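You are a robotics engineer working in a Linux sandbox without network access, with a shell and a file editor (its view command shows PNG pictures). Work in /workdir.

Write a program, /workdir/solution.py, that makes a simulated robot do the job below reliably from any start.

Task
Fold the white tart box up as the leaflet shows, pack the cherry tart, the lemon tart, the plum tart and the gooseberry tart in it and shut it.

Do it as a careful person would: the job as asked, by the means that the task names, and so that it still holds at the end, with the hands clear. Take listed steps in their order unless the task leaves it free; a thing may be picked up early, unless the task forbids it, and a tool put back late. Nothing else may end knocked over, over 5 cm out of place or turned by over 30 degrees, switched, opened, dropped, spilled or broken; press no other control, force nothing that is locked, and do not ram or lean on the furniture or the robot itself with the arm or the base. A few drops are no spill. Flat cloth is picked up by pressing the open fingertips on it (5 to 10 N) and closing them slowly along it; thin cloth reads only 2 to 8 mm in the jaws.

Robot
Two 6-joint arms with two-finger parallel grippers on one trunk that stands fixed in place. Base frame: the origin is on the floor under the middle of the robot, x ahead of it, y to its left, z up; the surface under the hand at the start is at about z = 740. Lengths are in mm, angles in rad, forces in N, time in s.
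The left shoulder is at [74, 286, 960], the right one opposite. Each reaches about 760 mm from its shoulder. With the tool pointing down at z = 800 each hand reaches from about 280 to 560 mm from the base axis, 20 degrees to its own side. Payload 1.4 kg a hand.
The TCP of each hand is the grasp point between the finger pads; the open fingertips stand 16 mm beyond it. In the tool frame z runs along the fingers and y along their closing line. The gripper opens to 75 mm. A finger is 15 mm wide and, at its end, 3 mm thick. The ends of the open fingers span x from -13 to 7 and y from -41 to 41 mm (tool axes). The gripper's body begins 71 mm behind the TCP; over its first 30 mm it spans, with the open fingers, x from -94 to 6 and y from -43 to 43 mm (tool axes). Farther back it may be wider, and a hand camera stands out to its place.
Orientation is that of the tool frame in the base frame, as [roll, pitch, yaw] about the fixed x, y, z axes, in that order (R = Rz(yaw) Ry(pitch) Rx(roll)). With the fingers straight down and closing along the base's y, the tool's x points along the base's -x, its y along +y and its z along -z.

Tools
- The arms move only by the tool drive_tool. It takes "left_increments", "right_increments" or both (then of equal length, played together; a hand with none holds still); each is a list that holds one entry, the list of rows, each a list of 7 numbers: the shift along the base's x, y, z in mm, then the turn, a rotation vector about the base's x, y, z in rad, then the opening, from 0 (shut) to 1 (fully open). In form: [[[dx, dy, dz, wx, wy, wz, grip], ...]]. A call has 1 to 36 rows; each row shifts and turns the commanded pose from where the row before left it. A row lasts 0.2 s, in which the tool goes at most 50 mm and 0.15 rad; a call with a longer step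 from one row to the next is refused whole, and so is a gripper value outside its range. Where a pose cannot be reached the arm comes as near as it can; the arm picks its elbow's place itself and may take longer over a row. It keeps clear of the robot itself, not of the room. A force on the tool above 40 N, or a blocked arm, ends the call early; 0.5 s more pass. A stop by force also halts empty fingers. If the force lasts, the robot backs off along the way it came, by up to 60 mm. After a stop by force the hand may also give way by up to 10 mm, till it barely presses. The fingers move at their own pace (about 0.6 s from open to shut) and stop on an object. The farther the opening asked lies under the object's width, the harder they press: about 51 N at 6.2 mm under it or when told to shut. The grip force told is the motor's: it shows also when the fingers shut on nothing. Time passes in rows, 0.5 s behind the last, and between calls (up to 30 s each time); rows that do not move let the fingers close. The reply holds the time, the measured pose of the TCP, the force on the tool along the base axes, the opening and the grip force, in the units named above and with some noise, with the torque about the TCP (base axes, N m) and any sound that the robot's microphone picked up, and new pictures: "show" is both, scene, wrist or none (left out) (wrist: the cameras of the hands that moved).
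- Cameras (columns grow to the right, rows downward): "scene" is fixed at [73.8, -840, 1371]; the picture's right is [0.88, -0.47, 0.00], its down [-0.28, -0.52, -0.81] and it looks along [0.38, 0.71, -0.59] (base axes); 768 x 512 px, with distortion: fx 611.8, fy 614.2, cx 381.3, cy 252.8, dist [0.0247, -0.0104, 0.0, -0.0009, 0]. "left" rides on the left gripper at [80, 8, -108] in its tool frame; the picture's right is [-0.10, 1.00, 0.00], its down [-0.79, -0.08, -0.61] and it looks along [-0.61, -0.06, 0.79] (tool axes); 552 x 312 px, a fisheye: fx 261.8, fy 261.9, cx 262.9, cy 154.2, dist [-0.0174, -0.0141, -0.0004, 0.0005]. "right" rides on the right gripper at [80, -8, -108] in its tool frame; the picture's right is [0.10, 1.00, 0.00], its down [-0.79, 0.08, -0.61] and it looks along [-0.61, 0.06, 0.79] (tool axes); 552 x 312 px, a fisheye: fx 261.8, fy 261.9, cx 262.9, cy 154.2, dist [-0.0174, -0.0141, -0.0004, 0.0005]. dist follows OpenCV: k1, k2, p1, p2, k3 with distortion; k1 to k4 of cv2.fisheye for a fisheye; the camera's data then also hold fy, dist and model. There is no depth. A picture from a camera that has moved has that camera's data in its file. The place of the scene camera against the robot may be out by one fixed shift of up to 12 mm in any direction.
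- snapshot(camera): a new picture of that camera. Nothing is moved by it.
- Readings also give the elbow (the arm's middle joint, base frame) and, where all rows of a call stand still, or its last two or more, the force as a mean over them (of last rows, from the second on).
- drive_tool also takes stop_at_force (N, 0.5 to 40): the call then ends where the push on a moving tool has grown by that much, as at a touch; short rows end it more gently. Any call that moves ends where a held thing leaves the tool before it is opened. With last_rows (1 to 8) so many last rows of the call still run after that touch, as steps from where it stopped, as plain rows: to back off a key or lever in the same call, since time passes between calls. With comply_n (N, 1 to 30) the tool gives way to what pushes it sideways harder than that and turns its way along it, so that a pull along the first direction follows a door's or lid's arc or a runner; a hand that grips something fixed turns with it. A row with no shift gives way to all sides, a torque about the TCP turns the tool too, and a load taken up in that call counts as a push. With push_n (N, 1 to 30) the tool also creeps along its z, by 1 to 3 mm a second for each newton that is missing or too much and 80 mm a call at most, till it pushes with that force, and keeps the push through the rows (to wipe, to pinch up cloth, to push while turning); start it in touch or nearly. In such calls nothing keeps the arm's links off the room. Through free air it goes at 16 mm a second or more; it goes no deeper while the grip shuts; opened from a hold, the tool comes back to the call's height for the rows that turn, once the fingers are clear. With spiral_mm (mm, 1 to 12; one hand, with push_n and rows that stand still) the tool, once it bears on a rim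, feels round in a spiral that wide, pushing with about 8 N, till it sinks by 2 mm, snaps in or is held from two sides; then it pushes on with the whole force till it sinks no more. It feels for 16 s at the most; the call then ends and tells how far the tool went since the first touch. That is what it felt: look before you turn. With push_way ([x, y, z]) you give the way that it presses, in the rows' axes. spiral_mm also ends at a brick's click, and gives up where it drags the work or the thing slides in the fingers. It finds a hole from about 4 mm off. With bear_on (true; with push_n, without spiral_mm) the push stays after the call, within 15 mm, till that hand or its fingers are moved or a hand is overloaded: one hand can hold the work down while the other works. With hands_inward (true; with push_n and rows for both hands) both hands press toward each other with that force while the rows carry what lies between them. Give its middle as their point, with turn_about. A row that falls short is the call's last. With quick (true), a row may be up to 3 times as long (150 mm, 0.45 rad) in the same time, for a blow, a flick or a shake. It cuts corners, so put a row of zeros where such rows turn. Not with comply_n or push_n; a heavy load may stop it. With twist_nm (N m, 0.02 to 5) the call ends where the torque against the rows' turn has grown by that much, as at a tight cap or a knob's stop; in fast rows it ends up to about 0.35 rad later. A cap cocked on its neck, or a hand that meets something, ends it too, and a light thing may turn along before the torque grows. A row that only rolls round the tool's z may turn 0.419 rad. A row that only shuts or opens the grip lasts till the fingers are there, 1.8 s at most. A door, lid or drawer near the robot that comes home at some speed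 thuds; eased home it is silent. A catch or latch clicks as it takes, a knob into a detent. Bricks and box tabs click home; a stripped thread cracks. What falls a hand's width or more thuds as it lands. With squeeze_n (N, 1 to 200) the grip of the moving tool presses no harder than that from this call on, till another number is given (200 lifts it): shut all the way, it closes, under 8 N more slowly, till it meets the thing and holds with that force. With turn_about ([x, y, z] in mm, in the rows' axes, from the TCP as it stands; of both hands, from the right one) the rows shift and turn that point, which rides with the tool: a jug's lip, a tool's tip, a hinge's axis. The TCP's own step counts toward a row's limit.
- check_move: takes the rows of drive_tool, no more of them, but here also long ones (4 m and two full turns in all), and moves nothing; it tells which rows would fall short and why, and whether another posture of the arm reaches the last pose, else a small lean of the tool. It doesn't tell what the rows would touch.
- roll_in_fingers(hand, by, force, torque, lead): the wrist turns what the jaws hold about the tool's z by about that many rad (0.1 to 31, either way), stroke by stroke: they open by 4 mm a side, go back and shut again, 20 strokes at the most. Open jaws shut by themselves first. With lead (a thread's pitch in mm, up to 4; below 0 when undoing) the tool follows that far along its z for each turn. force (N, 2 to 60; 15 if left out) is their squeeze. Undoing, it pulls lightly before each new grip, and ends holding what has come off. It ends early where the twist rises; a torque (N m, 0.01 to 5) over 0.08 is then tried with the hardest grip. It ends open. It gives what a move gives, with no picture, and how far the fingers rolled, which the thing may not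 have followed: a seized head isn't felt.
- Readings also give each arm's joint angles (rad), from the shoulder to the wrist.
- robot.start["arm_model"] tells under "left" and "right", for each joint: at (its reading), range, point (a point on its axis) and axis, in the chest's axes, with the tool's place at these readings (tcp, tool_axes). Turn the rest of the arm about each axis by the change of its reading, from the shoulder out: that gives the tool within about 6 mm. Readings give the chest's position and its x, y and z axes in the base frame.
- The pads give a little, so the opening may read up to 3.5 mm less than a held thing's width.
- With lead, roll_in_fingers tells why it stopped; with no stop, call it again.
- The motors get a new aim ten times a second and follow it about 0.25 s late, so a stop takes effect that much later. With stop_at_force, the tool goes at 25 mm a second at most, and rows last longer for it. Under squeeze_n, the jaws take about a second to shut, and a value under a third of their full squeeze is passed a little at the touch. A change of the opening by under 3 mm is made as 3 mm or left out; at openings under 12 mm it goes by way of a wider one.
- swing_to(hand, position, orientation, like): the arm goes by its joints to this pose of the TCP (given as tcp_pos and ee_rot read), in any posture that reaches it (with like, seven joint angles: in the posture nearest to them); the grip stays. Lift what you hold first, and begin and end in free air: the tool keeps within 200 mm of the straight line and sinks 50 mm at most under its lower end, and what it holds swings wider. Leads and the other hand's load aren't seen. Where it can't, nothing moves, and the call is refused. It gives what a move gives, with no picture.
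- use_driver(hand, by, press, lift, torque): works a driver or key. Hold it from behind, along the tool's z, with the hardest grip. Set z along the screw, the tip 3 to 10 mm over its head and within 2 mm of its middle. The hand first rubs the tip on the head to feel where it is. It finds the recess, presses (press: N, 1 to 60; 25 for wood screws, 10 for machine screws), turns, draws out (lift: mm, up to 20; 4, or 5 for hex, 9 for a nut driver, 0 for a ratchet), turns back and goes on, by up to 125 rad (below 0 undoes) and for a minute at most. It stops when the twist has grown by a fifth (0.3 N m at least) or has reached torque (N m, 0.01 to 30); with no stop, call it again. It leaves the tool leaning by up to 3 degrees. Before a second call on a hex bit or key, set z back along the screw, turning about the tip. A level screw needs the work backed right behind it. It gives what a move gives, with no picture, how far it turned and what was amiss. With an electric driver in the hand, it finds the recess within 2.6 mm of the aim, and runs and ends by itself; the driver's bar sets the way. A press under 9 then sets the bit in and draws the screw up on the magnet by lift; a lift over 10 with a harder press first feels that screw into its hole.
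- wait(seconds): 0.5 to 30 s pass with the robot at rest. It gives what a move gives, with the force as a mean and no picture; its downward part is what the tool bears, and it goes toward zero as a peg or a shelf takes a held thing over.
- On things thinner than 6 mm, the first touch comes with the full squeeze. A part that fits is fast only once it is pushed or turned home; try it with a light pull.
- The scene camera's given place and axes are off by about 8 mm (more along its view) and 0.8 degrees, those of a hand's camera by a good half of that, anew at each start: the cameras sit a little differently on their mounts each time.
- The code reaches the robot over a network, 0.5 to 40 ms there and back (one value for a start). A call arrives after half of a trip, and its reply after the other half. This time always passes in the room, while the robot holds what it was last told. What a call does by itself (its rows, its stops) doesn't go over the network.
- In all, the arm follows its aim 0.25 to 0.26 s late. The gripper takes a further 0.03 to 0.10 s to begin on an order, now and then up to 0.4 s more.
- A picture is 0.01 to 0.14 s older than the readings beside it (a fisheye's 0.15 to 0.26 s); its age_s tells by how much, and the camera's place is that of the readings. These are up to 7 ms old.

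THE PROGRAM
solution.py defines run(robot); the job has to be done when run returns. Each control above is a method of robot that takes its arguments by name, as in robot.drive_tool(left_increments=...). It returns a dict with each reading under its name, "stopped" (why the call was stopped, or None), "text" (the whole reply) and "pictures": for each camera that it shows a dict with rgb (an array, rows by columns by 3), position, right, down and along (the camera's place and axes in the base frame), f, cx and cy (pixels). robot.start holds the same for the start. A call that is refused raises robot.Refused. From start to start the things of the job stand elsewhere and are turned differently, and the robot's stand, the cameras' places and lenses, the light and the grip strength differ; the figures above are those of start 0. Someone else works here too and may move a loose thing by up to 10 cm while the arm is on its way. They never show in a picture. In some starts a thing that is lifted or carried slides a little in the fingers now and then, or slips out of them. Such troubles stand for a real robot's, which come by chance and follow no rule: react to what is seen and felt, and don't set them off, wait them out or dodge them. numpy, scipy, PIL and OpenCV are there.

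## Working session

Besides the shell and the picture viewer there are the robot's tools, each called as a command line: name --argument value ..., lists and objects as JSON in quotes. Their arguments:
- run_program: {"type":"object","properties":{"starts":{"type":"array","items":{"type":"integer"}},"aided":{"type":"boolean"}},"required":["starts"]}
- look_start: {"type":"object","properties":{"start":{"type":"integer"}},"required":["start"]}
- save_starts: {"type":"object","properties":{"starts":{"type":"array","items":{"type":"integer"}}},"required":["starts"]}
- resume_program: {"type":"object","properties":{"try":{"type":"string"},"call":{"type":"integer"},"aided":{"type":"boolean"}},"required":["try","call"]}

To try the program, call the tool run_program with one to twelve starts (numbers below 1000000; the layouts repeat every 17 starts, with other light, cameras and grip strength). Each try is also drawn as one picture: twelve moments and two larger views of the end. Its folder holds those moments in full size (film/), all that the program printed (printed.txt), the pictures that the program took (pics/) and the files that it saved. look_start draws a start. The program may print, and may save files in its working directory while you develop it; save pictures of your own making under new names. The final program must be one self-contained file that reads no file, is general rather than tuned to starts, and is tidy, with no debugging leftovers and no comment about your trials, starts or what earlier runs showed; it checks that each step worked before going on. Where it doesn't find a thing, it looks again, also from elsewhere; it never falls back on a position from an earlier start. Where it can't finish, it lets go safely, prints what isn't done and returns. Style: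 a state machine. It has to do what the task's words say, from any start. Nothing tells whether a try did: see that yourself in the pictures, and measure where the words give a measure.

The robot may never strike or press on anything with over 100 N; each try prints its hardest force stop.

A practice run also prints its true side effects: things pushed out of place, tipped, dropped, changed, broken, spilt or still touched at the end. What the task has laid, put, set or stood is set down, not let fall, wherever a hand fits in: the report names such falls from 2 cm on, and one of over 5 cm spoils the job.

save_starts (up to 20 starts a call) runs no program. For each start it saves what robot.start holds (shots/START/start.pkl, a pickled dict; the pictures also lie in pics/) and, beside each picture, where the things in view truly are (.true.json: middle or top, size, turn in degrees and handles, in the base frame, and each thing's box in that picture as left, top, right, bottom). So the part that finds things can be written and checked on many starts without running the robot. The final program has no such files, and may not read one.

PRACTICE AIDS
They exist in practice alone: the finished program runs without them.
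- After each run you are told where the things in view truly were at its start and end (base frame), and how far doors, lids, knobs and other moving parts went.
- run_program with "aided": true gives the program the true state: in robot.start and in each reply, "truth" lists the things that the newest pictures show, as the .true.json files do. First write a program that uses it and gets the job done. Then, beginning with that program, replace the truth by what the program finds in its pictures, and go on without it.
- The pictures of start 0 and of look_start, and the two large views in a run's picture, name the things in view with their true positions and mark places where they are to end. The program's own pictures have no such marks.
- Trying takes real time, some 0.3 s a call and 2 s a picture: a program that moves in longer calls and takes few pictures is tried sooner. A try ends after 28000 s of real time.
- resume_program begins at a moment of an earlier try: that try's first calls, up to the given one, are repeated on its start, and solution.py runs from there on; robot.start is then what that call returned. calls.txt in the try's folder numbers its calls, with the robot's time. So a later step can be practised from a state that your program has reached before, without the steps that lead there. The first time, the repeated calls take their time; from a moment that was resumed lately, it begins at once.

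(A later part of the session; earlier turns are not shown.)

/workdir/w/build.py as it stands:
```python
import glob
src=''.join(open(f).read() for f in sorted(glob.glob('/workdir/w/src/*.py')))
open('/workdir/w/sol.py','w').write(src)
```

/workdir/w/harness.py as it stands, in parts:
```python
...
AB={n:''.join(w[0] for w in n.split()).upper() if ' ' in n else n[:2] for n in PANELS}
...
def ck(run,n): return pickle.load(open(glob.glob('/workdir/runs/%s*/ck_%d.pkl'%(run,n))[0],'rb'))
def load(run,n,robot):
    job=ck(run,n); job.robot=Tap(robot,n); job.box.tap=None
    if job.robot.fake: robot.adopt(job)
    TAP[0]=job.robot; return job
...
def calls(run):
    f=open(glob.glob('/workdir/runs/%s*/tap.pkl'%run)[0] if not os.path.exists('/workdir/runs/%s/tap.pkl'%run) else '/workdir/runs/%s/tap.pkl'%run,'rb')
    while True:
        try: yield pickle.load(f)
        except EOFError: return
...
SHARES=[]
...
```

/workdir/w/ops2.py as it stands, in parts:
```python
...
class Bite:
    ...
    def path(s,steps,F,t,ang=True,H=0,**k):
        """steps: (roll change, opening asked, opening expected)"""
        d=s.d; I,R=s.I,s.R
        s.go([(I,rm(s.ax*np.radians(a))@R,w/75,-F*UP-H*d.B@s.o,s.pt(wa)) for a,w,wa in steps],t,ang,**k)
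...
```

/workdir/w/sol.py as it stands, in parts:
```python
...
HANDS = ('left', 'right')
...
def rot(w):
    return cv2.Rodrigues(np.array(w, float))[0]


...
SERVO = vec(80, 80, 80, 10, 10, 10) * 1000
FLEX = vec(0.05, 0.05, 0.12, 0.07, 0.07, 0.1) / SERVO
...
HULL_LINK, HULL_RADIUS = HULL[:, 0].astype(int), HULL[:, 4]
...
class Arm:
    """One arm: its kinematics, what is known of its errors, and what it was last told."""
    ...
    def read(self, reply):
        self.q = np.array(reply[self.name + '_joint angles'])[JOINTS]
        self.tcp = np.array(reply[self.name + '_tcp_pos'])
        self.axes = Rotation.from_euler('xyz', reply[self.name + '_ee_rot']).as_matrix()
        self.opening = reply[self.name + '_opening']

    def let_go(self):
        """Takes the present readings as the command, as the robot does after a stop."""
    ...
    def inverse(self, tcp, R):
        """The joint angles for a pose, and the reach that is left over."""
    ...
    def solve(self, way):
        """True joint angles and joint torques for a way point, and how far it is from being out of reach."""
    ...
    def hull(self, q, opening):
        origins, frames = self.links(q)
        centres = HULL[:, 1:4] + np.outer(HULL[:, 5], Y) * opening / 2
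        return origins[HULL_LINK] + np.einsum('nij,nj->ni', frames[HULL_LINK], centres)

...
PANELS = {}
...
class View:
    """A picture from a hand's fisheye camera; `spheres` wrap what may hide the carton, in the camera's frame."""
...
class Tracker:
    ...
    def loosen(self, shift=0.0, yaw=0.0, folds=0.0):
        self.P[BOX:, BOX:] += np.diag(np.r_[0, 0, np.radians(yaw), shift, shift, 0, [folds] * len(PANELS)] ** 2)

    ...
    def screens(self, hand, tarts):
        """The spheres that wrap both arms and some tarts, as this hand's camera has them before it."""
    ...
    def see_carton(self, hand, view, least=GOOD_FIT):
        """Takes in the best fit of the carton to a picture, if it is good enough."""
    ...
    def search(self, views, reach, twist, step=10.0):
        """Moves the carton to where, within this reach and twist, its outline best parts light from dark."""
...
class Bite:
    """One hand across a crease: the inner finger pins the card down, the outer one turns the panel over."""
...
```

```bash
cd /workdir/w; cat harness.py; cat dry2.py; cat lg.py; cat ed.py; ls
```

```text
import sys,os,pickle,time,copy,glob,traceback
sys.path.insert(0,'/workdir/w'); exec(open('/workdir/w/build.py').read())
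import sol
from sol import *
np.set_printoptions(suppress=True,precision=1,linewidth=220)
SH={'right side':'near side','left side':'far side','right front ear':'near front ear','left front ear':'far front ear','right back ear':'near back ear','left back ear':'far back ear','front wall':'front','wall top':'rim','inner wall':'inner','back wall':'back','lid':'lid','right lid wing':'near wing','left lid wing':'far wing','lid flap':'flap'}
AB={n:''.join(w[0] for w in n.split()).upper() if ' ' in n else n[:2] for n in PANELS}
LOG=[None]
def log(*a,**k):
    if LOG[0]: print(*a,**k,file=LOG[0],flush=True)
    else: print(*a,**k)
class Tap:
    mute=()
    def __init__(s,robot,n=0):
        s.robot=robot; s.start=robot.start; s.Refused=robot.Refused; s.n=n; s.T={}; s.fresh=set(); s.fake=type(robot).__name__=='Fake'; s.t=0
        s.f=open('tap.pkl','wb'); s.note('start',{},robot.start)
        if not s.fake: LOG[0]=open('log.txt','w')
    def note(s,name,k,r):
        if r.get('truth'): s.fresh=set()
        for t in r.get('truth') or []:
            n=t['name'].replace('white tart box','').strip() or 'box'; n=SH.get(n,n); s.T[n]=t; s.fresh.add(n)
        pickle.dump((s.n,name,k,{a:b for a,b in r.items() if a!='pictures'}),s.f); s.f.flush(); s.r=r; s.t=r.get('t',s.t)
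        ex=[l for l in r.get('text','').split('\n') if l and not l.startswith(('t:','left_','right_','chest','left joints','right joints','pictures','stops so far','stopped in'))]
        if name=='drive_tool' and (ex or r.get('stopped')): log('    #%d >>'%s.n,r.get('stopped') or '',' | '.join(ex)[:200])
    def __getattr__(s,name):
        f=getattr(s.robot,name)
        def call(**k):
            s.n+=1; r=f(**k); s.note(name,k,r); return r
        return call
    def true(s,box=None,tol=0):
        b=s.T.get('box'); o=''
        if b:
            y=(b['yaw'])%360-180; c=np.array(b['centre'][:2])-turn(Z,y)[:2,1]*1.8
            o='(%.0f %.0f y%d%s)'%(*c,y,' tilt%d'%b['tilt'] if b['tilt'] else '')
        if box is not None: o+=' d(%+.0f %+.0f %+.1f)'%(*(box.origin[:2]-c),box.yaw-y) if b else ' est(%.0f %.0f %.1f)'%(*box.origin[:2],box.yaw)
        last=s.__dict__.setdefault('shown',{})
        for n in list(PANELS)[1:]:
            t=s.T[n]['now'] if n in s.fresh else None; e=box[n] if box is not None else t or 0
            if abs(e-last.get(n,(0,0))[0])>3 or t is not None and (abs(t-last.get(n,(0,0))[1])>3 or abs(t-e)>5) or tol<0 and abs(e)>2:
                o+=' %s=%s'%(AB[n],'?' if t is None else '%.0f'%t)+('/%.0f'%e if box is not None else '')+('!' if t is not None and abs(t-e)>7 else ''); last[n]=e,e if t is None else t
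        return o
    def peek(s,box=None,tag=''):
        s.snapshot(camera='scene'); log('    #%d %s'%(s.n,tag),s.true(box))
def save(job,tap):
    if tap.fake: return
    job.robot=None; pickle.dump(job,open('ck_%d.pkl'%tap.n,'wb')); job.robot=tap
def ck(run,n): return pickle.load(open(glob.glob('/workdir/runs/%s*/ck_%d.pkl'%(run,n))[0],'rb'))
def load(run,n,robot):
    job=ck(run,n); job.robot=Tap(robot,n); job.box.tap=None
    if job.robot.fake: robot.adopt(job)
    TAP[0]=job.robot; return job
def fresh(robot):
    TAP[0]=Tap(robot); return Job(TAP[0])
TAP=[None]
def calls(run):
    f=open(glob.glob('/workdir/runs/%s*/tap.pkl'%run)[0] if not os.path.exists('/workdir/runs/%s/tap.pkl'%run) else '/workdir/runs/%s/tap.pkl'%run,'rb')
    while True:
        try: yield pickle.load(f)
        except EOFError: return
def wrap(cls,name):
    def deco(f):
        old=getattr(cls,name); setattr(cls,name,lambda s,*a,**k:f(old,s,*a,**k))
    return deco
@wrap(Rig,'view')
def _(old,j,hand):
    v=old(j,hand); t=j.robot
    if not t.fake: pickle.dump((t.n,hand,j.box,t.r['pictures'][hand],dict(t.T),set(t.fresh)),open('look_%d.pkl'%t.n,'wb'))
    return v
SHARES=[]
@wrap(Tracker,'trial')
def _(old,b,*a):
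    r=old(b,*a); SHARES.append(r[0]); return r
@wrap(Tracker,'see_carton')
def _(old,b,hand,view,*a):
    SHARES.clear(); r=old(b,hand,view,*a)
    if TAP[0]: log('    #%d %s %s%s'%(TAP[0].n,hand[0],'q' if r else 'FAIL','/'.join('%.2f'%x for x in SHARES)),TAP[0].true(b))
    return r
@wrap(Worker,'accept')
def _(old,j,options,enough):
    seen=[]
    def spy():
        for g in options: g=list(g); seen.extend(g); yield g
    try: r=old(j,spy(),enough)
    except Upset: log('    NO PLAN'); raise
    fmt=lambda p:'%s%s'%(getattr(p,'name',''),tuple(round(x) if isinstance(x,float) else x for x in p.variant))
    log('    room %.0f'%max(x[0] for x in seen),*[fmt(p).replace("'","").replace(', ',',') for p in (r if isinstance(r,tuple) else [r])]); return r
def tarts(j):
    T=j.robot.T; o=''
    for n,f in j.table.feet().items():
        t=T.get(n+' tart'); o+=' %s%s'%(n[0].upper() if n in j.table.packed else n[0],'(%.0f %.0f)'%tuple(f[:2]))
        if t and n+' tart' in j.robot.fresh:
            o+='d(%+.0f %+.0f)'%tuple(f[:2]-t['centre'][:2])+(' tilt%d'%t['tilt'] if t['tilt'] else '')
            if j.in_carton(f) and 'box' in T: o+='in(%.0f %.0f z%.0f)'%tuple((vec(*t['centre'])-T['box']['centre'])@turn(Z,T['box']['yaw']-180)+(0,1.8,0))
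    return o
for nm in ('find_tarts','spot_tart','count_packed'):
    @wrap(Worker,nm)
    def _(old,j,*a,nm=nm,**k):
        try: return old(j,*a,**k)
        finally: log('    #%d %s'%(j.robot.n,nm),tarts(j))
@wrap(Folder,'grip_point')
def _(old,j,hand,view):
    r=old(j,hand,view); log('    grip',r,'w%.1f'%j.arms[hand].opening); return r
STOP=[99]
@wrap(Job,'advance')
def _(old,j):
    if j.stage>=STOP[0]: raise Trouble('dev stop')
    save(j,j.robot); log('#%d t%.0f %s'%(j.robot.n,j.robot.t,j.next_state()[0]))
    if j.stage==1 and not j.tries['raise a side']: log('    goal',j.goal,'edge',j.table.near_edge(),'in way',j.in_the_way(j.goal))
    old(j)
@wrap(Worker,'withdraw')
def _(old,j):
    e=sys.exc_info()
    if e[0]: log('    UPSET in',' < '.join(f.name for f in traceback.extract_tb(e[2])[::-1][:4]))
    old(j)
def finish(j):
    t=j.robot; save(j,t)
    if not t.fake:
        j.park('right'); j.go({'left':j.lookout('left',*j.box.at(0,70,0)[:2],-30,5)}); t.snapshot(camera='left'); log('END #%d t%.0f'%(t.n,t.t),t.true(j.box,-1)); j.park('left')
def start_no(): return int(os.getcwd().split('start')[-1])
def angles(t,cams=('left',),tag=''):
    for c in cams: t.snapshot(camera=c)
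    log('    #%d %s'%(t.n,tag),' '.join('%s=%.0f'%(AB[n],t.T[n]['now']) for n in ('front','rim','inner','near side','far side','near front ear','far front ear') if n in t.fresh))
import sys; sys.path.insert(0,'/workdir/w')
from harness import *
import json
os.chdir('/tmp')
class Fake:
    Refused=Exception
    def __init__(s,n):
        s.start=pickle.load(open(f'/workdir/shots/{n}/start.pkl','rb')); s.start['truth']=json.load(open(f'/workdir/shots/{n}/pics/000_scene.true.json'))['things']; s.start.update(stopped=None,text='')
        s.arms={h:Arm(h,s.start) for h in HANDS}; s.r=dict(s.start); s.worst={}; s.rows=0; s.calls=0
    def adopt(s,job):
        for h in HANDS: s.arms[h].command=job.arms[h].command
    def snapshot(s,camera): return {k:s.start[k] for k in ('pictures','truth')}
    def check_move(s,**k): return dict(s.r,text='fine')
    def wait(s,**k): return s.r
    def drive_tool(s,**k):
        s.calls+=1; s.r=dict(s.r); n=max(len(v[0]) for kk,v in k.items() if kk.endswith('increments')); s.rows+=n; assert n<=36
        for i in range(n):
            for h,a in s.arms.items():
                if h+'_increments' in k:
                    r=np.array(k[h+'_increments'][0][i]); assert np.linalg.norm(r[:3])<=50 and np.linalg.norm(r[3:6])<=0.15,r
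                    a.command=a.command[0]+r[:3],rot(r[3:6])@a.command[1]; a.opening=75*r[6]
                a.q,spare=a.inverse(*a.command); m=min((a.q-a.limits[:,0]).min(),(a.limits[:,1]-a.q).min())
                if spare<0 or m<0: s.flag('reach '+h,min(spare,m*200))
            H=[a.hull(a.q,a.opening) for a in s.arms.values()]; g=(np.linalg.norm(H[0][:,None]-H[1],axis=2)-HULL_RADIUS-HULL_RADIUS[:,None]).min()
            if g<8: s.flag('gap',g)
        for h,a in s.arms.items():
            q=np.zeros(7); q[JOINTS]=a.q; s.r.update({h+'_joint angles':q,h+'_tcp_pos':a.command[0],h+'_ee_rot':Rotation.from_matrix(a.command[1]).as_euler('xyz'),h+'_opening':a.opening})
        if s.worst: print('  !call',s.calls,{k:round(v) for k,v in s.worst.items()},[a.command[0].round().tolist() for a in s.arms.values()]); s.worst={}
        return s.r
    def flag(s,k,v): s.worst[k]=min(s.worst.get(k,99),v)
def things(j):
    T={}
    for c in ('scene','left','right'):
        for t in json.load(open(f'/workdir/shots/{j.robot.robot.k}/pics/000_{c}.true.json'))['things']: T[t['name']]=t
    b=T['white tart box']; j.box.R=turn(Z,b['yaw']-180); j.box.origin=vec(*b['centre'][:2],740)-j.box.R[:,1]*1.8; j.carton_seen=True
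    j.table.tarts={n:vec(*T[n+' tart']['centre'][:2],740) for n in FILLINGS}; c=j.table.cells
    j.table.seen[:]=True; j.table.bare[:]=(c[...,0]>min(b['centre'][0]-150,220))&(np.abs(c[...,1])<600)
    j.table.white[:]=(c[...,0]>b['centre'][0]+200)&(np.abs(c[...,1]-b['centre'][1]+70)<200); j.table.bare&=~j.table.white
    under=(cdist(c.reshape(-1,3),j.box.marks()).min(1)<30).reshape(c.shape[:2]); j.table.bare&=~under; j.table.seen&=~under
def look(j,hand):
    for n,(a,d) in (j.box.guesses or [{}])[0].items(): j.box.expect(n,a,d)
    for n in j.box.ranges:
        if j.box[n]>60 and n!='inner' and 'ear' not in n: j.box.expect(n,86 if 'wing' in n else 77 if 'side' in n else 58,1)
    if j.stage==len(STATES)-1 and j.box.guesses: j.box.expect('lid',92,1)
    j.box.ranges,j.box.guesses={},[]
def count(j,h,v):
    for n,f in list(j.table.tarts.items()):
        if j.in_carton(f): j.table.packed[n]=(j.table.tarts.pop(n)-j.box.origin)@j.box.R
_ft=Worker.find_tarts
def ft(j,chart=False):
    for x,y,yaw,pitch in TABLE_LOOKOUTS: j.go({h:j.lookout(h,x,y*a.side,yaw,pitch) for h,a in j.arms.items()})
Worker.survey=lambda j,*a:things(j); Worker.look=look; Worker.find_tarts=ft; Worker.spot_tart=lambda *a:0; Worker.count_packed=count; Rig.view=lambda *a:None
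Tracker.see_carton=lambda *a:True; Folder.grip_point=lambda *a:GRIP; Folder.check_grip=lambda *a:None; Arm.correct=lambda s:0
_f=Fake.__init__
def init(s,n): _f(s,n); s.k=n
Fake.__init__=init; Fake.Refused=KeyboardInterrupt
if __name__=='__main__':
    for n in sys.argv[1:] or [14]:
        f=Fake(int(n)); t=time.time(); j=fresh(f); j.work()
        print(n,'dry done',f.calls,'calls',f.rows,'rows %.0f s'%(time.time()-t))
import sys,glob,re,itertools
AB={'find the things':'find','raise a side':'S1','raise the far side':'FS','raise the near side':'NS','crease the inner wall':'in','raise the front wall':'fr','lock the front wall':'lock','fold the far wing':'FW','fold the near wing':'NW','fold the flap':'fl','crease the back wall':'ba','raise the lid':'lid','pack the tarts':'pack','shut the lid':'shut','press the lid home':'press','bring the carton within reach':'MOVE','find the carton again':'REFIND','put the tart down':'PUT','find the tarts':'TARTS'}
verbose='-v' in sys.argv
for a in [a for a in sys.argv[1:] if a[0]!='-']:
  for d in sorted(glob.glob('/workdir/runs/%s*'%a.replace('s','_start')) if 's' not in a else glob.glob('/workdir/runs/'+a.replace('s','_start')),key=lambda d:int(d.split('start')[1])):
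    L=open(d+'/log.txt').read().split('\n'); st=[]; odd=[]; cur=''; q=[]
    for l in L:
        m=re.match(r'#(\d+) t(\d+) (.*)',l)
        if m: cur=AB.get(m[3],'ear'); st.append((cur,m[1])); continue
        m=re.search(r' q([\d./]+)',l)
        if m: q.append(max(map(float,m[1].split('/'))))
        if re.search(r'FAIL|UPSET|NO PLAN|\d!|>>|tilt',l) and 'click' not in l and not l.startswith('END'):
            l=re.sub(r'; the commanded pose is now the measured one|stopped in |\(hand on something outside\)','',l.strip()); l=re.sub(r'\(-?\d+ -?\d+ y-?\d+\) ','',l); odd.append('   [%s] %s'%(cur,l[:130]))
    g=[(k,list(v)) for k,v in itertools.groupby(st,key=lambda x:x[0])]
    print(d.split('/')[-1],' '.join('%s%s'%(k,'*%d'%len(v) if len(v)>1 else '') for k,v in g)[:420],'minq',min(q or [0]))
    lim=40 if verbose else 6
    print('\n'.join(odd[:lim]+(['   ... %d more'%(len(odd)-lim)] if len(odd)>lim else []))) if odd else 0
    cp=[l for l in L if 'count_packed' in l][-1:]
    if cp: print('   ',re.findall(r'([A-Za-z])\([^)]*\)d\([^)]*\)in(\([^)]*\))',cp[0]))
    try: print('   ',open(d+'/printed.txt').read().strip()[-300:].split('Not done')[0][-200:])
    except: pass
def sub(p,a,b):
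    p='/workdir/w/src/'+p+'.py'; s=open(p).read(); assert s.count(a)==1,(p,a,s.count(a)); open(p,'w').write(s.replace(a,b))
def cut(p,a,b,new=''):
    p='/workdir/w/src/'+p+'.py'; s=open(p).read(); i=s.index(a); k=s.index(b,i) if b else len(s); open(p,'w').write(s[:i]+new+s[k:])
__pycache__
base.py
blank.png
build.py
coll.pkl
d1.txt
d2.txt
dev.py
dr.py
dry.py
dry2.py
ed.py
f0.txt
f1.txt
f2.py
feas.py
feas2.py
fitc.py
fitc2.out
fitc2.py
fitc3.py
fm.py
fr.py
geo.py
harness.py
harness_old.py
kin.py
leaf.png
lg.py
m.png
m1.png
m2.png
mont.py
ops.py
ops2.py
ov.py
pnp.pkl
q1.pkl
q1.py
q2.py
sol.py
src
src_old1
t1.py
t10.py
t11.py
t12.py
t13.py
t14.py
t15.py
t16.py
t17.py
t18.py
t2.py
t20.py
t21.py
t22.py
t23.py
t3.py
t4.py
t5.py
t6.py
t7.py
t8.py
t9.py
top.py
tr.py
vis.py
```

```bash
cd /workdir/runs; grep -h ">>" 079*/log.txt 080*/log.txt | sed -E 's/#[0-9]+//; s/[0-9.]+/N/g' | cut -c1-170 | sort | uniq -c | sort -rn | head -30; cd ../w; python3 - <<'E'
from harness import *
k=0
for run in ('080_start6','080_start3'):
    k=0
    for n,name,kw,r in calls(run):
        if 'would meet' in r.get('text',''):
            k+=1
            if k<2: print(run,n,r['stopped'],[l for l in r['text'].split('\n') if 'would' in l], list(r.keys()))
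E
```

```text
     18      >>  left hand out of reach, approached as far as the arm can: row N (row N: the arm would meet the robot's body; short by N mm and N rad)
     15      >>  right hand out of reach, approached as far as the arm can: row N (row N: the arm would meet the other arm; short by N mm and N rad)
     11      >> stopped in row N (left hand): the held thing left the tool; the commanded pose is now the measured one 
      5      >>  heard: click, click
      3      >> stopped in row N (right hand): the arm was blocked (hand on something outside); the commanded pose is now the measured one 
      2      >> stopped in row N (left hand): the force on the tool passed its limit at N N (the readings are from after the stop); the commanded pose is now the measured one 
      2      >> stopped in row N (left hand): the arm was blocked; the commanded pose is now the measured one 
      1      >> stopped in row N (right hand): the held thing left the tool; the commanded pose is now the measured one 
      1      >> stopped in row N (right hand): the force on the tool passed its limit at N N (the readings are from after the stop); the commanded pose is now the measured one 
      1      >> stopped in row N (left hand): the arm was blocked (hand on something outside); the commanded pose is now the measured one 
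      1      >>  the left forearm leant on something, up to N N
      1      >>  right hand out of reach, approached as far as the arm can: row N (row N: the arm would meet the other arm; short by N mm and N rad) | heard: thud
      1      >>  right hand out of reach, approached as far as the arm can: row N (row N: joint N at its end (N is at the shoulder); short by N mm and N rad)
080_start6 133 None ["left hand out of reach, approached as far as the arm can: row 9 (row 9: the arm would meet the robot's body; short by 4.0 mm and 0.0 rad)"] ['stopped', 'text', 't', 'left_tcp_pos', 'left_ee_rot', 'left_force', 'left_torque', 'left_opening', 'left_grip_force', 'left_joint angles', 'left_elbow', 'left hand out of reach, approached as far as the arm can', 'right_tcp_pos', 'right_ee_rot', 'right_force', 'right_torque', 'right_opening', 'right_grip_force', 'right_joint angles', 'right_elbow', "left joints allow a turn about the tool's z of", 'chest position', 'chest axes', 'truth']
080_start3 693 None ['right hand out of reach, approached as far as the arm can: row 1 (row 1: the arm would meet the other arm; short by 12.0 mm and 0.0 rad)'] ['stopped', 'text', 't', 'left_tcp_pos', 'left_ee_rot', 'left_force', 'left_torque', 'left_opening', 'left_grip_force', 'left_joint angles', 'left_elbow', 'right_tcp_pos', 'right_ee_rot', 'right_force', 'right_torque', 'right_opening', 'right_grip_force', 'right_joint angles', 'right_elbow', 'right hand out of reach, approached as far as the arm can', "right joints allow a turn about the tool's z of", 'chest position', 'chest axes', 'truth']
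```

```bash
cd /workdir/runs; grep -H -B3 "forearm leant" 079*/log.txt 080*/log.txt | cut -c1-220; grep -H -B3 "joint . at its end" 079*/log.txt 080*/log.txt | cut -c1-220;  grep -H -B4 "passed its limit\|was blocked" 079*/log.txt 080*/log.txt | cut -c1-200 | head -70; grep -n "robot's body" 080_start6/log.txt | cut -c1-220 | head -5
```

```text
079_start9/log.txt-#557 t1241 raise the lid
079_start9/log.txt-    room 7 (left,45,-70,5,-28,15) (right,5)
079_start9/log.txt-    #564 l q0.68 (362 -5 y-2) d(+18 +10 +2.4) ri=78/84
079_start9/log.txt:    #570 >>  the left forearm leant on something, up to 4 N
080_start10/log.txt-    #548 l q0.70/0.39/0.36/0.39/0.31/0.70/0.72 (396 -15 y-2) d(-17 +5 +1.6) fr=90/85 ri=70/19! in=109/77! NS=88/80! FS=88/82
080_start10/log.txt-#548 t1165 fold the far wing
080_start10/log.txt-    room 21 far wing(right,-208,0,5,38)
080_start10/log.txt:    #553 >>  right hand out of reach, approached as far as the arm can: row 20 (row 20: joint 4 at its end (1 is at the shoulder); short by 5.0 mm and 0.035 rad)
079_start11/log.txt-    room 18 far side(left,60,180,5,38)
079_start11/log.txt-    #115 l q0.58 (386 0 y0) d(+7 +8 +0.3)
079_start11/log.txt-#123 t246 raise the far side
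079_start11/log.txt-    #125 l q0.61 (388 0 y0) d(+5 +7 -0.3) FS=12/12
079_start11/log.txt:    #129 >> stopped in row 13 (left hand): the arm was blocked (hand on something outside); the commanded pose is now the measured one 
--
079_start9/log.txt-#419 t937 fold the far wing
079_start9/log.txt-    #421 r q0.87 (368 -9 y0) d(+14 +9 +2.1) FW=5/4
079_start9/log.txt-#429 t954 fold the far wing
079_start9/log.txt-    #431 r q0.89 (368 -9 y0) d(+15 +8 +2.0) FW=18/23
079_start9/log.txt:    #438 >> stopped in row 21 (right hand): the arm was blocked (hand on something outside); the commanded pose is now the measured one 
--
080_start1/log.txt-#170 t244 raise the far side
080_start1/log.txt-    #172 l q0.72 (386 13 y-1) d(-8 +5 +0.3) FS=15/14
080_start1/log.txt-#180 t261 raise the far side
080_start1/log.txt-    #182 l q0.69 (384 13 y-1) d(-6 +4 +0.6) FS=30/29
080_start1/log.txt:    #189 >> stopped in row 23 (left hand): the arm was blocked; the commanded pose is now the measured one 
--
080_start15/log.txt-#379 t915 fold the far wing
080_start15/log.txt-    #381 r q0.72 (379 13 y3) d(-1 -10 -1.1) NS=89/77!
080_start15/log.txt-#386 t931 fold the far wing
080_start15/log.txt-    #388 r q0.72 (379 13 y3) d(-0 -10 -1.2) NS=89/77! FW=16/18
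080_start15/log.txt:    #395 >> stopped in row 13 (right hand): the force on the tool passed its limit at 40 N (the readings are from after the stop); the commanded pose is now the measured one 
--
080_start16/log.txt-#658 t1214 lock the front wall
080_start16/log.txt-    room 24 (right,-30,35,20,15,17) (left,-50,-15)
080_start16/log.txt-    #663 r q0.66 (376 6 y4) d(-3 -9 -1.8) ri=24/33! in=74/62!
080_start16/log.txt-    #669 l q0.62 (376 6 y4) d(-3 -9 -1.9) ri=24/30 in=74/66!
080_start16/log.txt:    #704 >> stopped in row 1 (left hand): the force on the tool passed its limit at 40 N (the readings are from after the stop); the commanded pose is now the measured one 
--
080_start2/log.txt-#449 t957 lock the front wall
080_start2/log.txt-    room 23 (right,-30,0,20,15,17) (left,-50,-5)
080_start2/log.txt-    #456 r q0.55 (380 1 y1) d(+0 +2 -0.4) ri=2/9! in=43/59! NS=72/82! NFE=84/90
080_start2/log.txt-    #462 l q0.51 (380 1 y1) d(-0 +2 -0.5) ri=2/13! in=43/57! NS=72/82! NFE=84/90
080_start2/log.txt:    #493 >> stopped in row 16 (left hand): the arm was blocked; the commanded pose is now the measured one 
--
080_start4/log.txt-    room 19 far wing(right,-208,0,5,38)
080_start4/log.txt-    #510 r q0.85 (392 18 y6) d(+7 -13 -2.4)
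080_start4/log.txt-#518 t1067 fold the far wing
080_start4/log.txt-    #520 r q0.84 (391 19 y5) d(+6 -13 -1.1) FW=10/15
080_start4/log.txt:    #527 >> stopped in row 15 (right hand): the arm was blocked (hand on something outside); the commanded pose is now the measured one 
080_start4/log.txt-#532 t1087 fold the far wing
080_start4/log.txt-    #534 r q0.83 (387 22 y4) d(+6 -13 -1.5) FW=35/36
080_start4/log.txt:    #541 >> stopped in row 21 (right hand): the arm was blocked (hand on something outside); the commanded pose is now the measured one 
--
080_start5/log.txt-    #74 l q0.72 (478 -40 y6) d(-0 +12 +2.1) NS=13/15
080_start5/log.txt-#82 t130 raise a side
080_start5/log.txt-    room 23 near side(left,60,180,20,33)
080_start5/log.txt-    #84 l q0.76 (481 -42 y6) d(+1 +15 +2.3) NS=27/30
080_start5/log.txt:    #91 >> stopped in row 17 (left hand): the force on the tool passed its limit at 40 N (the readings are from after the stop); the commanded pose is now the measured one 
33:    #133 >>  left hand out of reach, approached as far as the arm can: row 9 (row 9: the arm would meet the robot's body; short by 4.0 mm and 0.0 rad)
36:    #141 >>  left hand out of reach, approached as far as the arm can: row 9 (row 9: the arm would meet the robot's body; short by 3.0 mm and 0.0 rad)
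39:    #152 >>  left hand out of reach, approached as far as the arm can: row 9 (row 9: the arm would meet the robot's body; short by 4.0 mm and 0.0 rad)
42:    #164 >>  left hand out of reach, approached as far as the arm can: row 11 (row 11: the arm would meet the robot's body; short by 4.0 mm and 0.0 rad)
45:    #173 >>  left hand out of reach, approached as far as the arm can: row 8 (row 8: the arm would meet the robot's body; short by 4.0 mm and 0.0 rad)
```

```bash
cd /workdir/w; python3 lg.py 080 079 | cut -c1-400 | grep -v "^   \[" 
```

```text
080_start0 find S1*4 MOVE FS*4 NS*2 ear*4 in*5 fr lock REFIND MOVE lock*5 MOVE lock minq 0.51
   ... 19 more
    Stopped: could not lock the front wall. 
080_start1 find S1*5 MOVE*2 REFIND FS*6 NS*2 ear*4 in*5 fr REFIND MOVE fr REFIND fr REFIND fr lock REFIND lock REFIND MOVE lock FW*4 NW*5 fl*4 ba REFIND ba lid pack*4 shut press*2 minq 0.54
   ... 17 more
    [('C', '(33 25 z12)'), ('L', '(36 -42 z12)'), ('P', '(-32 -41 z12)'), ('G', '(-31 26 z12)')]
    The box is folded, packed and shut.
080_start2 find S1*4 MOVE*3 FS*4 NS*2 ear*4 in*5 MOVE fr*2 lock*2 MOVE lock REFIND lock REFIND lock REFIND MOVE lock REFIND lock minq 0.51
   ... 45 more
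    Stopped: could not lock the front wall. 
080_start3 find S1*4 MOVE*2 FS*6 NS ear*4 in*3 MOVE in*3 fr lock FW*4 NW*4 fl*6 ba lid pack*3 REFIND PUT pack REFIND PUT pack shut press*2 minq 0.49
   ... 14 more
    [('C', '(-32 -38 z12)'), ('L', '(27 23 z12)'), ('P', '(33 -41 z12)'), ('G', '(-34 25 z12)')]
    The box is folded, packed and shut.
080_start4 find S1*14 MOVE*3 FS*5 NS*2 ear*4 in*4 fr lock FW*5 NW*4 fl*4 ba lid pack*4 TARTS pack*2 shut press*2 minq 0.53
    [('C', '(-34 -37 z12)'), ('L', '(36 24 z12)'), ('P', '(-30 25 z12)'), ('G', '(33 -39 z12)')]
    The box is folded, packed and shut.
080_start5 find S1*6 MOVE*2 FS*6 NS*2 ear*4 in*5 MOVE fr lock*3 REFIND lock REFIND lock*3 minq 0.52
   ... 14 more
    Stopped: could not lock the front wall. 
080_start6 find S1*4 MOVE*2 FS NS*19 minq 0.56
   ... 12 more
     the inner wall, raise the front wall, lock the front wall, fold the far wing, fold the near wing, fold the flap, crease the back wall, raise the lid, pack the tarts, shut the lid, press the lid home.
080_start8 find TARTS*10 minq 0.67
     the inner wall, raise the front wall, lock the front wall, fold the far wing, fold the near wing, fold the flap, crease the back wall, raise the lid, pack the tarts, shut the lid, press the lid home.
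080_start10 find S1*6 MOVE FS*4 NS*2 ear*4 in*5 MOVE REFIND fr*2 REFIND fr lock*2 REFIND lock*2 FW*4 NW*4 fl*6 ba REFIND ba lid MOVE REFIND MOVE REFIND lid*2 REFIND lid REFIND lid REFIND minq 0.35
   ... 87 more
    []
    Stopped: the carton is not to be seen. 
080_start12 find S1*5 MOVE*3 FS*5 NS ear*4 in*5 fr MOVE REFIND lock*3 REFIND lock*2 REFIND lock*2 minq 0.52
   ... 20 more
    Stopped: could not lock the front wall. 
080_start15 find S1*5 MOVE FS*6 NS ear*4 in*5 fr lock FW*6 NW*6 fl*5 ba lid pack*25 minq 0.52
   ... 22 more
    [('C', '(34 -36 z12)'), ('P', '(-27 -36 z12)')]
    Stopped: could not pack the tarts. 
080_start16 find S1*5 MOVE*2 FS*6 NS ear*4 in*5 fr lock*3 MOVE*2 lock*3 MOVE lock minq 0.52
   ... 22 more
    Stopped: could not lock the front wall. 
079_start9 find S1*5 MOVE*4 FS*6 NS ear*4 in*5 fr lock FW*5 NW*5 fl*5 ba lid pack*4 shut press*2 minq 0.59
    [('C', '(35 -39 z12)'), ('L', '(37 27 z12)'), ('P', '(-33 -42 z12)'), ('G', '(-32 24 z12)')]
    The box is folded, packed and shut.
079_start11 find S1*6 MOVE FS*3 REFIND FS REFIND FS REFIND FS*2 REFIND FS REFIND FS REFIND FS REFIND FS REFIND FS REFIND FS REFIND FS REFIND FS minq 0.57
   ... 30 more
     the inner wall, raise the front wall, lock the front wall, fold the far wing, fold the near wing, fold the flap, crease the back wall, raise the lid, pack the tarts, shut the lid, press the lid home.
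079_start13 find S1*4 REFIND S1 REFIND S1 REFIND S1 REFIND S1 REFIND S1 REFIND S1 REFIND S1 REFIND S1 REFIND S1 REFIND S1 REFIND S1 minq 0.65
   ... 27 more
     the inner wall, raise the front wall, lock the front wall, fold the far wing, fold the near wing, fold the flap, crease the back wall, raise the lid, pack the tarts, shut the lid, press the lid home.
079_start14 find S1*6 MOVE*2 FS*2 REFIND FS*2 REFIND FS REFIND FS REFIND FS REFIND FS REFIND FS REFIND FS REFIND FS REFIND FS REFIND FS REFIND FS REFIND FS minq 0.59
   ... 30 more
     the inner wall, raise the front wall, lock the front wall, fold the far wing, fold the near wing, fold the flap, crease the back wall, raise the lid, pack the tarts, shut the lid, press the lid home.
```

```bash
cd /workdir/w; export OMP_NUM_THREADS=1 OPENBLAS_NUM_THREADS=1; cat > /tmp/b1.py <<'E'
import sys; sys.path.insert(0,'/workdir/w')
from harness import *
import re
def plate(h): return np.hypot(np.maximum(h[...,0]-155,0),np.maximum(np.abs(h[...,2]-850)-15,0))-HULL_RADIUS
for run in ['080_start6']:
    arms=None; prev=None
    for n,name,kw,r in calls(run):
        if name=='start': arms={h:Arm(h,dict(r)) for h in HANDS}; cmd={h:(arms[h].tcp,arms[h].axes) for h in HANDS}
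        if "robot's body" in r.get('text','') and n<200:
            a=arms['left']; a.read(r); h=a.hull(a.q,a.opening); p=plate(h); i=p.argmin()
            j=ck(run,max(int(f.split('_')[-1][:-4]) for f in glob.glob('/workdir/runs/%s/ck_*.pkl'%run) if int(f.split('_')[-1][:-4])<n))
            print(n,'reading: plate %.0f sphere %d at'%(p[i],i),h[i],'offset',j.arms['left'].offset*57.3,'box',j.box.origin, re.search(r'row \d+',r['text'])[0], len(kw['left_increments'][0]))
            pl=j.bite
            if pl and pl.name=='near side':
                pl=Bite(j.box,pl.name,*pl.variant); A=j.arms['left']; out=[]
                for w in pl.work:
                    q,t,_=A.solve(w); H=[A.hull(x,w.opening) for x in (q,q+t/SERVO,q-A.offset+(FLEX+1/SERVO)*t)]
                    out.append([plate(x).min() for x in H]+[plate(H[2]).argmin()])
                print(pl.variant); print(np.array(out).T.round(), H[2][out[-1][3]])
E
python3 /tmp/b1.py
```

```text
133 reading: plate 22 sphere 5 at [182.7  87.5 830.7] offset [-1.  -0.5  1.1 -1.  -0.6 -0.4] box [360.7   4.2 740. ] row 9 13
141 reading: plate 21 sphere 5 at [181.8  87.6 830.5] offset [-1.1 -0.2  0.6 -0.7 -0.5 -0.4] box [360.2   6.2 740. ] row 9 13
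('left', 60, 180, 5, 38)
[[ 34.  37.  37.  38.  45.  53.  62.  71.  80.  90.  95. 100. 104.]
 [ 40.  42.  42.  40.  46.  54.  64.  74.  84.  97. 111. 125. 136.]
 [ 37.  39.  40.  37.  43.  51.  60.  70.  81.  94. 108. 123. 134.]
 [  5.   5.   5.   5.   5.   5.   5.   5.   5.   5.   5.   5.   5.]] [293.4  63.8 812. ]
152 reading: plate 20 sphere 5 at [181.1  88.6 830.6] offset [-1.  -0.1  0.5 -0.4 -0.5 -0.3] box [359.1   6.9 740. ] row 9 13
('left', 60, 180, 5, 38)
[[ 33.  36.  36.  37.  44.  52.  61.  70.  79.  89.  94.  99. 103.]
 [ 39.  41.  41.  39.  45.  53.  62.  73.  83.  96. 110. 124. 135.]
 [ 37.  39.  39.  37.  42.  50.  60.  70.  81.  94. 108. 123. 134.]
 [  5.   5.   5.   5.   5.   5.   5.   5.   5.   5.   5.   5.   5.]] [292.8  64.4 811.9]
164 reading: plate 21 sphere 5 at [182.1  89.2 830.6] offset [-1.  -0.1  0.5 -0.4 -0.5 -0.3] box [359.8   7.9 740. ] row 11 13
('left', 60, 180, 5, 38)
[[ 34.  36.  37.  37.  45.  53.  61.  70.  80.  90.  95.  99. 103.]
 [ 39.  41.  42.  39.  46.  54.  63.  73.  84.  97. 111. 125. 136.]
 [ 37.  39.  40.  37.  43.  51.  60.  70.  81.  94. 108. 123. 134.]
 [  5.   5.   5.   5.   5.   5.   5.   5.   5.   5.   5.   5.   5.]] [293.4  65.3 811.7]
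173 reading: plate 20 sphere 5 at [180.5  88.4 830.5] offset [-1.  -0.1  0.5 -0.3 -0.5 -0.3] box [359.3   8.4 740. ] row 8 13
('left', 60, 180, 5, 38)
[[ 33.  35.  36.  37.  44.  52.  60.  69.  79.  89.  94.  99. 102.]
 [ 38.  40.  41.  39.  45.  53.  62.  72.  83.  96. 110. 124. 135.]
 [ 36.  38.  39.  37.  42.  50.  60.  70.  81.  94. 108. 122. 134.]
 [  5.   5.   5.   5.   5.   5.   5.   5.   5.   5.   5.   5.   5.]] [292.7  65.5 811.8]
183 reading: plate 19 sphere 5 at [180.   89.2 830.5] offset [-1.  -0.1  0.4 -0.2 -0.5 -0.3] box [357.9   7.2 740. ] row 8 13
('left', 60, 180, 5, 38)
[[ 32.  35.  35.  36.  43.  51.  60.  69.  78.  88.  93.  98. 102.]
 [ 38.  40.  40.  38.  44.  52.  61.  72.  82.  95. 109. 123. 134.]
 [ 36.  38.  39.  36.  42.  50.  59.  69.  80.  93. 107. 122. 133.]
 [  5.   5.   5.   5.   5.   5.   5.   5.   5.   5.   5.   5.   5.]] [292.   64.7 811.5]
194 reading: plate 22 sphere 5 at [182.8  87.4 830.4] offset [-1.  -0.1  0.4 -0.1 -0.5 -0.3] box [357.3   8.2 740. ] row 12 13
('left', 60, 180, 5, 38)
[[ 32.  34.  35.  35.  42.  50.  59.  68.  77.  87.  92.  97. 101.]
 [ 37.  39.  40.  37.  43.  51.  61.  71.  82.  95. 108. 123. 134.]
 [ 35.  37.  38.  35.  41.  49.  58.  68.  79.  92. 106. 121. 132.]
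 [  5.   5.   5.   5.   5.   5.   5.   5.   5.   5.   5.   5.   5.]] [291.4  65.6 811.6]
```

```bash
cd /workdir/w; export OMP_NUM_THREADS=1 OPENBLAS_NUM_THREADS=1; cat > /tmp/b2.py <<'E'
import sys; sys.path.insert(0,'/workdir/w')
from harness import *
import re
for run in sorted(os.path.basename(d) for d in glob.glob('/workdir/runs/0[78]*') if d.split('/')[-1][:3] in ('079','080')):
    best=[]
    for n,name,kw,r in calls(run):
        if name=='start': arms={h:Arm(h,dict(r)) for h in HANDS}; continue
        if name!='drive_tool': continue
        bad=re.search(r"row (\d+): the arm would meet the robot's body",r['text'])
        for h,a in arms.items():
            for i,row in enumerate(kw.get(h+'_increments',[[]])[0]):
                a.command=a.command[0]+row[:3],rot(row[3:6])@a.command[1]
                if a.command[0][0]<330 and a.command[0][2]<800:
                    q,_=a.inverse(*a.command); H=a.hull(q,75*row[6]); x=H[:,0]-HULL_RADIUS; k=np.argmin(x+999*(H[:,2]-HULL_RADIUS>870))
                    if bad and i+1==int(bad[1]) and n<200: print('  BAD',run,n,i+1,k,H[k],round(x[k]))
                    elif not bad and not r['stopped']: best.append((round(x[k]),n,int(k),H[k].round().tolist()))
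            a.read(r)
        if r['stopped'] or 'out of reach' in r['text']:
            for h,a in arms.items():
                if r['stopped'] or h+'_increments' in kw: a.let_go()
    print(run,sorted(best)[:1])
E
python3 /tmp/b2.py
```

```text
079_start11 [(224, 110, 6, [232.0, -52.0, 862.0])]
079_start13 [(175, 52, 5, [181.0, 127.0, 800.0])]
079_start14 [(188, 64, 13, [194.0, -75.0, 783.0])]
079_start9 [(183, 473, 5, [189.0, -243.0, 823.0])]
080_start0 [(198, 65, 13, [204.0, -98.0, 795.0])]
080_start1 [(180, 607, 13, [186.0, -233.0, 813.0])]
080_start10 [(200, 596, 5, [206.0, -245.0, 813.0])]
080_start12 [(201, 512, 18, [216.0, -183.0, 788.0])]
080_start15 [(178, 61, 13, [184.0, 216.0, 843.0])]
080_start16 [(185, 57, 13, [191.0, 202.0, 808.0])]
080_start2 [(192, 53, 5, [198.0, 222.0, 809.0])]
080_start3 [(186, 457, 13, [192.0, -271.0, 816.0])]
080_start4 [(199, 309, 5, [205.0, 129.0, 807.0])]
080_start5 [(193, 281, 5, [199.0, -115.0, 854.0])]
  BAD 080_start6 133 9 5 [174.8  97.1 806.7] 169
  BAD 080_start6 141 9 5 [181.1  89.5 827.3] 175
  BAD 080_start6 152 9 5 [180.6  89.7 828.9] 175
  BAD 080_start6 164 11 5 [180.2  94.4 823.4] 174
  BAD 080_start6 173 8 5 [181.2  84.5 834.5] 175
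  BAD 080_start6 183 8 5 [179.3  91.4 827.9] 173
  BAD 080_start6 194 12 5 [176.9  97.1 818.9] 171
080_start6 [(176, 132, 5, [182.0, 88.0, 834.0])]
080_start8 []
```

```bash
cd /workdir/w; for s in 1 3 4 15 0 5 12 16; do python3 lg.py 080s$s -v | grep "^   \[" | grep -v ">>" | grep -v "^   \[lock\]" | cut -c1-125 | head -12; echo; done
```

```text
   [MOVE] #140 l FAIL0.42 d(-7 +7 +1.0)
   [MOVE] #140 l FAIL0.42 d(-7 -13 +1.0)
   [MOVE] UPSET in look < move_carton < advance
   [fr] #371 l FAIL0.40 d(-6 +6 +0.5)
   [fr] #371 l FAIL0.42 d(-16 +5 +0.5)
   [fr] UPSET in look < lift < advance
   [fr] #409 l FAIL0.47 d(-6 +6 +0.6)
   [fr] #409 l FAIL0.47 d(+4 +6 +0.6)
   [fr] UPSET in look < lift < advance
   [fr] #428 l FAIL0.40 d(-7 +3 -0.2)
   [fr] #428 l FAIL0.42 d(+3 +3 -0.2)
   [fr] UPSET in look < lift < advance

   [in] UPSET in look < crease < advance
   [pack] #681 r FAIL0.45 d(+2 +14 +1.6) li=14/0!
   [pack] #681 r FAIL0.44 d(+1 +4 -2.4) li=14/0!
   [pack] UPSET in look < set_down < move_tart < pack
   [REFIND] #687 l q0.74 d(+2 +16 +2.4) li=14/2!
   [REFIND] #687 r q0.53 d(+3 +16 +2.0) li=14/1!
   [PUT] #691 r q0.49 d(+2 +15 +2.1) li=14/3!
   [pack] #719 l FAIL0.48 d(+2 +15 +1.9) li=14/3!
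   [pack] #719 l FAIL0.45 d(+12 +15 +1.9) li=14/3!
   [pack] UPSET in look < set_down < move_tart < pack
   [REFIND] #725 l q0.73 d(+3 +19 +2.9) li=14/4!
   [REFIND] #725 r q0.51 d(+4 +20 +2.2) li=14/3! fl=49/54

   [pack] UPSET in check_grip < set_down < move_tart < pack

   [FW] #364 r q0.73 d(-2 -14 -0.8) NS=89/77!
   [FW] #374 r q0.70 d(-3 -12 -0.5) NS=89/77!
   [FW] #381 r q0.72 d(-1 -10 -1.1) NS=89/77!
   [FW] #388 r q0.72 d(-0 -10 -1.2) NS=89/77! FW=16/18
   [FW] #402 r q0.79 d(+0 -11 -0.5) NS=89/77! FW=35/36
   [FW] #413 r q0.62 d(+1 -11 -1.0) NS=89/77! FS=89/86 FW=90/83
   [NW] #417 r q0.70 d(+2 -11 -0.7) NS=89/77! FW=90/85
   [NW] #426 r q0.76 d(+1 -11 -0.5) NS=89/77!
   [NW] #435 r q0.78 d(+2 -11 -0.8) NS=89/77!
   [NW] #444 r q0.80 d(+2 -10 -1.1) NS=89/77! NW=14/18
   [NW] #451 r q0.82 d(+1 -10 -1.1) NS=89/77! NW=36/39 FW=90/88
   [NW] #460 r q0.81 d(+2 -10 -1.2) NS=89/77! NW=83/83

   [MOVE] #605 l q0.67 d(-3 +8 +1.6) NFE=87/86 FFE=79/90!
   [MOVE] #617 l q0.60 d(-3 +12 +2.0) FFE=79/90!

   [REFIND] #521 l q0.79 d(+0 +11 +2.4) ri=24/42! in=74/57!
   [REFIND] #521 r q0.86 d(-0 +8 +2.4) ri=24/42! in=74/58!
   [REFIND] #540 l q0.78 d(-0 +9 +1.8) ri=24/39! in=74/60!
   [REFIND] #540 r q0.84 d(-0 +7 +1.9) ri=24/39! in=74/61!

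   [MOVE] #377 l FAIL0.42 d(-7 +5 +1.0)
   [MOVE] #377 l FAIL0.42 d(-7 -5 +1.0)
   [MOVE] UPSET in look < move_carton < advance
   [REFIND] #503 l q0.79 d(-6 +2 +0.4) ri=22/37! in=83/68!
   [REFIND] #503 r q0.90 d(-6 +0 +0.4) ri=22/36! in=83/70!
   [REFIND] #577 l q0.77 d(-7 +1 -0.0) ri=36/43 in=78/65!
   [REFIND] #577 r q0.88 d(-7 +1 -0.1) ri=36/42 in=78/67! FS=83/83

   [MOVE] #553 l q0.68 d(-6 -9 -1.0) ri=24/42! in=77/60! NFE=84/89 FFE=82/89
   [MOVE] #564 l q0.52 d(-1 -7 -1.7) ri=24/41! in=77/60! NFE=84/89 FFE=82/89!
   [MOVE] #718 l q0.72 d(-6 -10 -1.1) ri=24/16! FS=82/79
   [MOVE] #730 l q0.61 d(-5 -7 -0.8) ri=24/16!
```

```bash
cd /workdir/w; export OMP_NUM_THREADS=1 OPENBLAS_NUM_THREADS=1; grep -A12 "raise the lid" ../runs/080_start3/log.txt | cut -c1-200 | head -24; cat > /tmp/h1.py <<'E'
import sys; sys.path.insert(0,'/workdir/w')
from harness import *
def one(run,n,loose):
    n,hand,box,pic,T,fr=pickle.load(open('/workdir/runs/%s/look_%d.pkl'%(run,n),'rb'))
    box.loosen(folds=loose)
    v=View(pic,box.screens(hand,[])); SHARES.clear(); t=time.time(); box.see_carton(hand,v,0.2)
    return '%.2f '%max(SHARES)+' '.join('%s=%.0f/%.0f'%(AB[k],T[k]['now'],box[k]) for k in fr if k in PANELS and k!='floor' and 'now' in T[k] and abs(T[k]['now']-box[k])>5)
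for run,ns in (('080_start3',range(600,730)),('080_start15',range(364,390)),('080_start2',range(440,465))):
    for n in ns:
        if os.path.exists('/workdir/runs/%s/look_%d.pkl'%(run,n)): print(run,n,' | '.join(one(run,n,l) for l in (0,4,8)))
E
python3 /tmp/h1.py
```

```text
#556 t1199 raise the lid
    room 8 (left,45,-70,5,-28,15) (right,5)
    #563 l q0.66 (384 -7 y-5) d(+3 +11 +2.5) FW=?/92
    #580 l q0.71/0.70/0.72/0.74 (385 -6 y-5) d(+2 +13 +1.9) ba=44/42 FW=?/89
    #580 count_packed  c(318 288)d(-8 +14) l(478 372)d(-6 +20) p(382 -455)d(+8 +5) g(480 -403)d(+18 +13)
#580 t1269 pack the tarts
    room 20 (gooseberry,right,-14,5,75) (gooseberry,right,-33,5,64)
    #587 spot_tart  c(318 288)d(-8 +14) l(478 372)d(-6 +20) p(382 -455)d(+8 +5) g(482 -402)d(+20 +14)
    #592 spot_tart  c(318 288)d(-8 +14) l(478 372)d(-6 +20) p(382 -455)d(+8 +5) g(482 -404)d(+20 +12)
    #603 r q0.70 (385 -6 y-5) d(+3 +14 +1.9) NW=?/88
    grip [-3.  0.  0.] w44.9
    #622 l q0.70 (385 -6 y-5) d(+3 +14 +1.8)
    #622 count_packed  c(318 288)d(-8 +14) l(478 372)d(-6 +20) p(382 -455)d(+8 +5) G(356 35)d(+3 +13)in(-34 25 z12)
080_start3 603 0.70  | 0.77  | 0.77 in=101/95
080_start3 622 0.70  | 0.70  | 0.70 
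080_start3 626 0.69 li=14/3 | 0.70 li=14/3 | 0.71 ri=78/83 FFE=90/84 fr=90/83 li=14/3
080_start3 631 0.17 li=14/3 | 0.17 li=14/3 | 0.17 li=14/3
080_start3 642 0.65  | 0.73  | 0.73 in=101/96
080_start3 658 0.69  | 0.69  | 0.69 NFE=90/96Traceback (most recent call last):
  File "/tmp/h1.py", line 10, in <module>
    if os.path.exists('/workdir/runs/%s/look_%d.pkl'%(run,n)): print(run,n,' | '.join(one(run,n,l) for l in (0,4,8)))
                                                                           ~~~~~~~~~~^^^^^^^^^^^^^^^^^^^^^^^^^^^^^^^
  File "/tmp/h1.py", line 10, in <genexpr>
    if os.path.exists('/workdir/runs/%s/look_%d.pkl'%(run,n)): print(run,n,' | '.join(one(run,n,l) for l in (0,4,8)))
                                                                                      ~~~^^^^^^^^^
  File "/tmp/h1.py", line 6, in one
    v=View(pic,box.screens(hand,[])); SHARES.clear(); t=time.time(); box.see_carton(hand,v,0.2)
                                                                     ~~~~~~~~~~~~~~^^^^^^^^^^^^
  File "/workdir/w/harness.py", line 62, in <lambda>
    old=getattr(cls,name); setattr(cls,name,lambda s,*a,**k:f(old,s,*a,**k))
                                                            ~^^^^^^^^^^^^^^
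  File "/workdir/w/harness.py", line 75, in _
    SHARES.clear(); r=old(b,hand,view,*a)
                      ~~~^^^^^^^^^^^^^^^^
  File "/workdir/w/sol.py", line 687, in see_carton
    trials.append(self.trial(hand, view, guess))
                  ~~~~~~~~~~^^^^^^^^^^^^^^^^^^^
  File "/workdir/w/harness.py", line 62, in <lambda>
    old=getattr(cls,name); setattr(cls,name,lambda s,*a,**k:f(old,s,*a,**k))
                                                            ~^^^^^^^^^^^^^^
  File "/workdir/w/harness.py", line 72, in _
    r=old(b,*a); SHARES.append(r[0]); return r
  File "/workdir/w/sol.py", line 675, in trial
    faint = (edges.look != OUTLINE) | (view.sample(view.card, edges.pixel + 4 * edges.normal) > 0.5)
                                       ~~~~~~~~~~~^^^^^^^^^^^^^^^^^^^^^^^^^^^^^^^^^^^^^^^^^^^
  File "/workdir/w/sol.py", line 376, in sample
    grid = np.float32(pixels).reshape(-1, pixels.shape[-2], 2)
ValueError: cannot reshape array of size 0 into shape (0,2)
```

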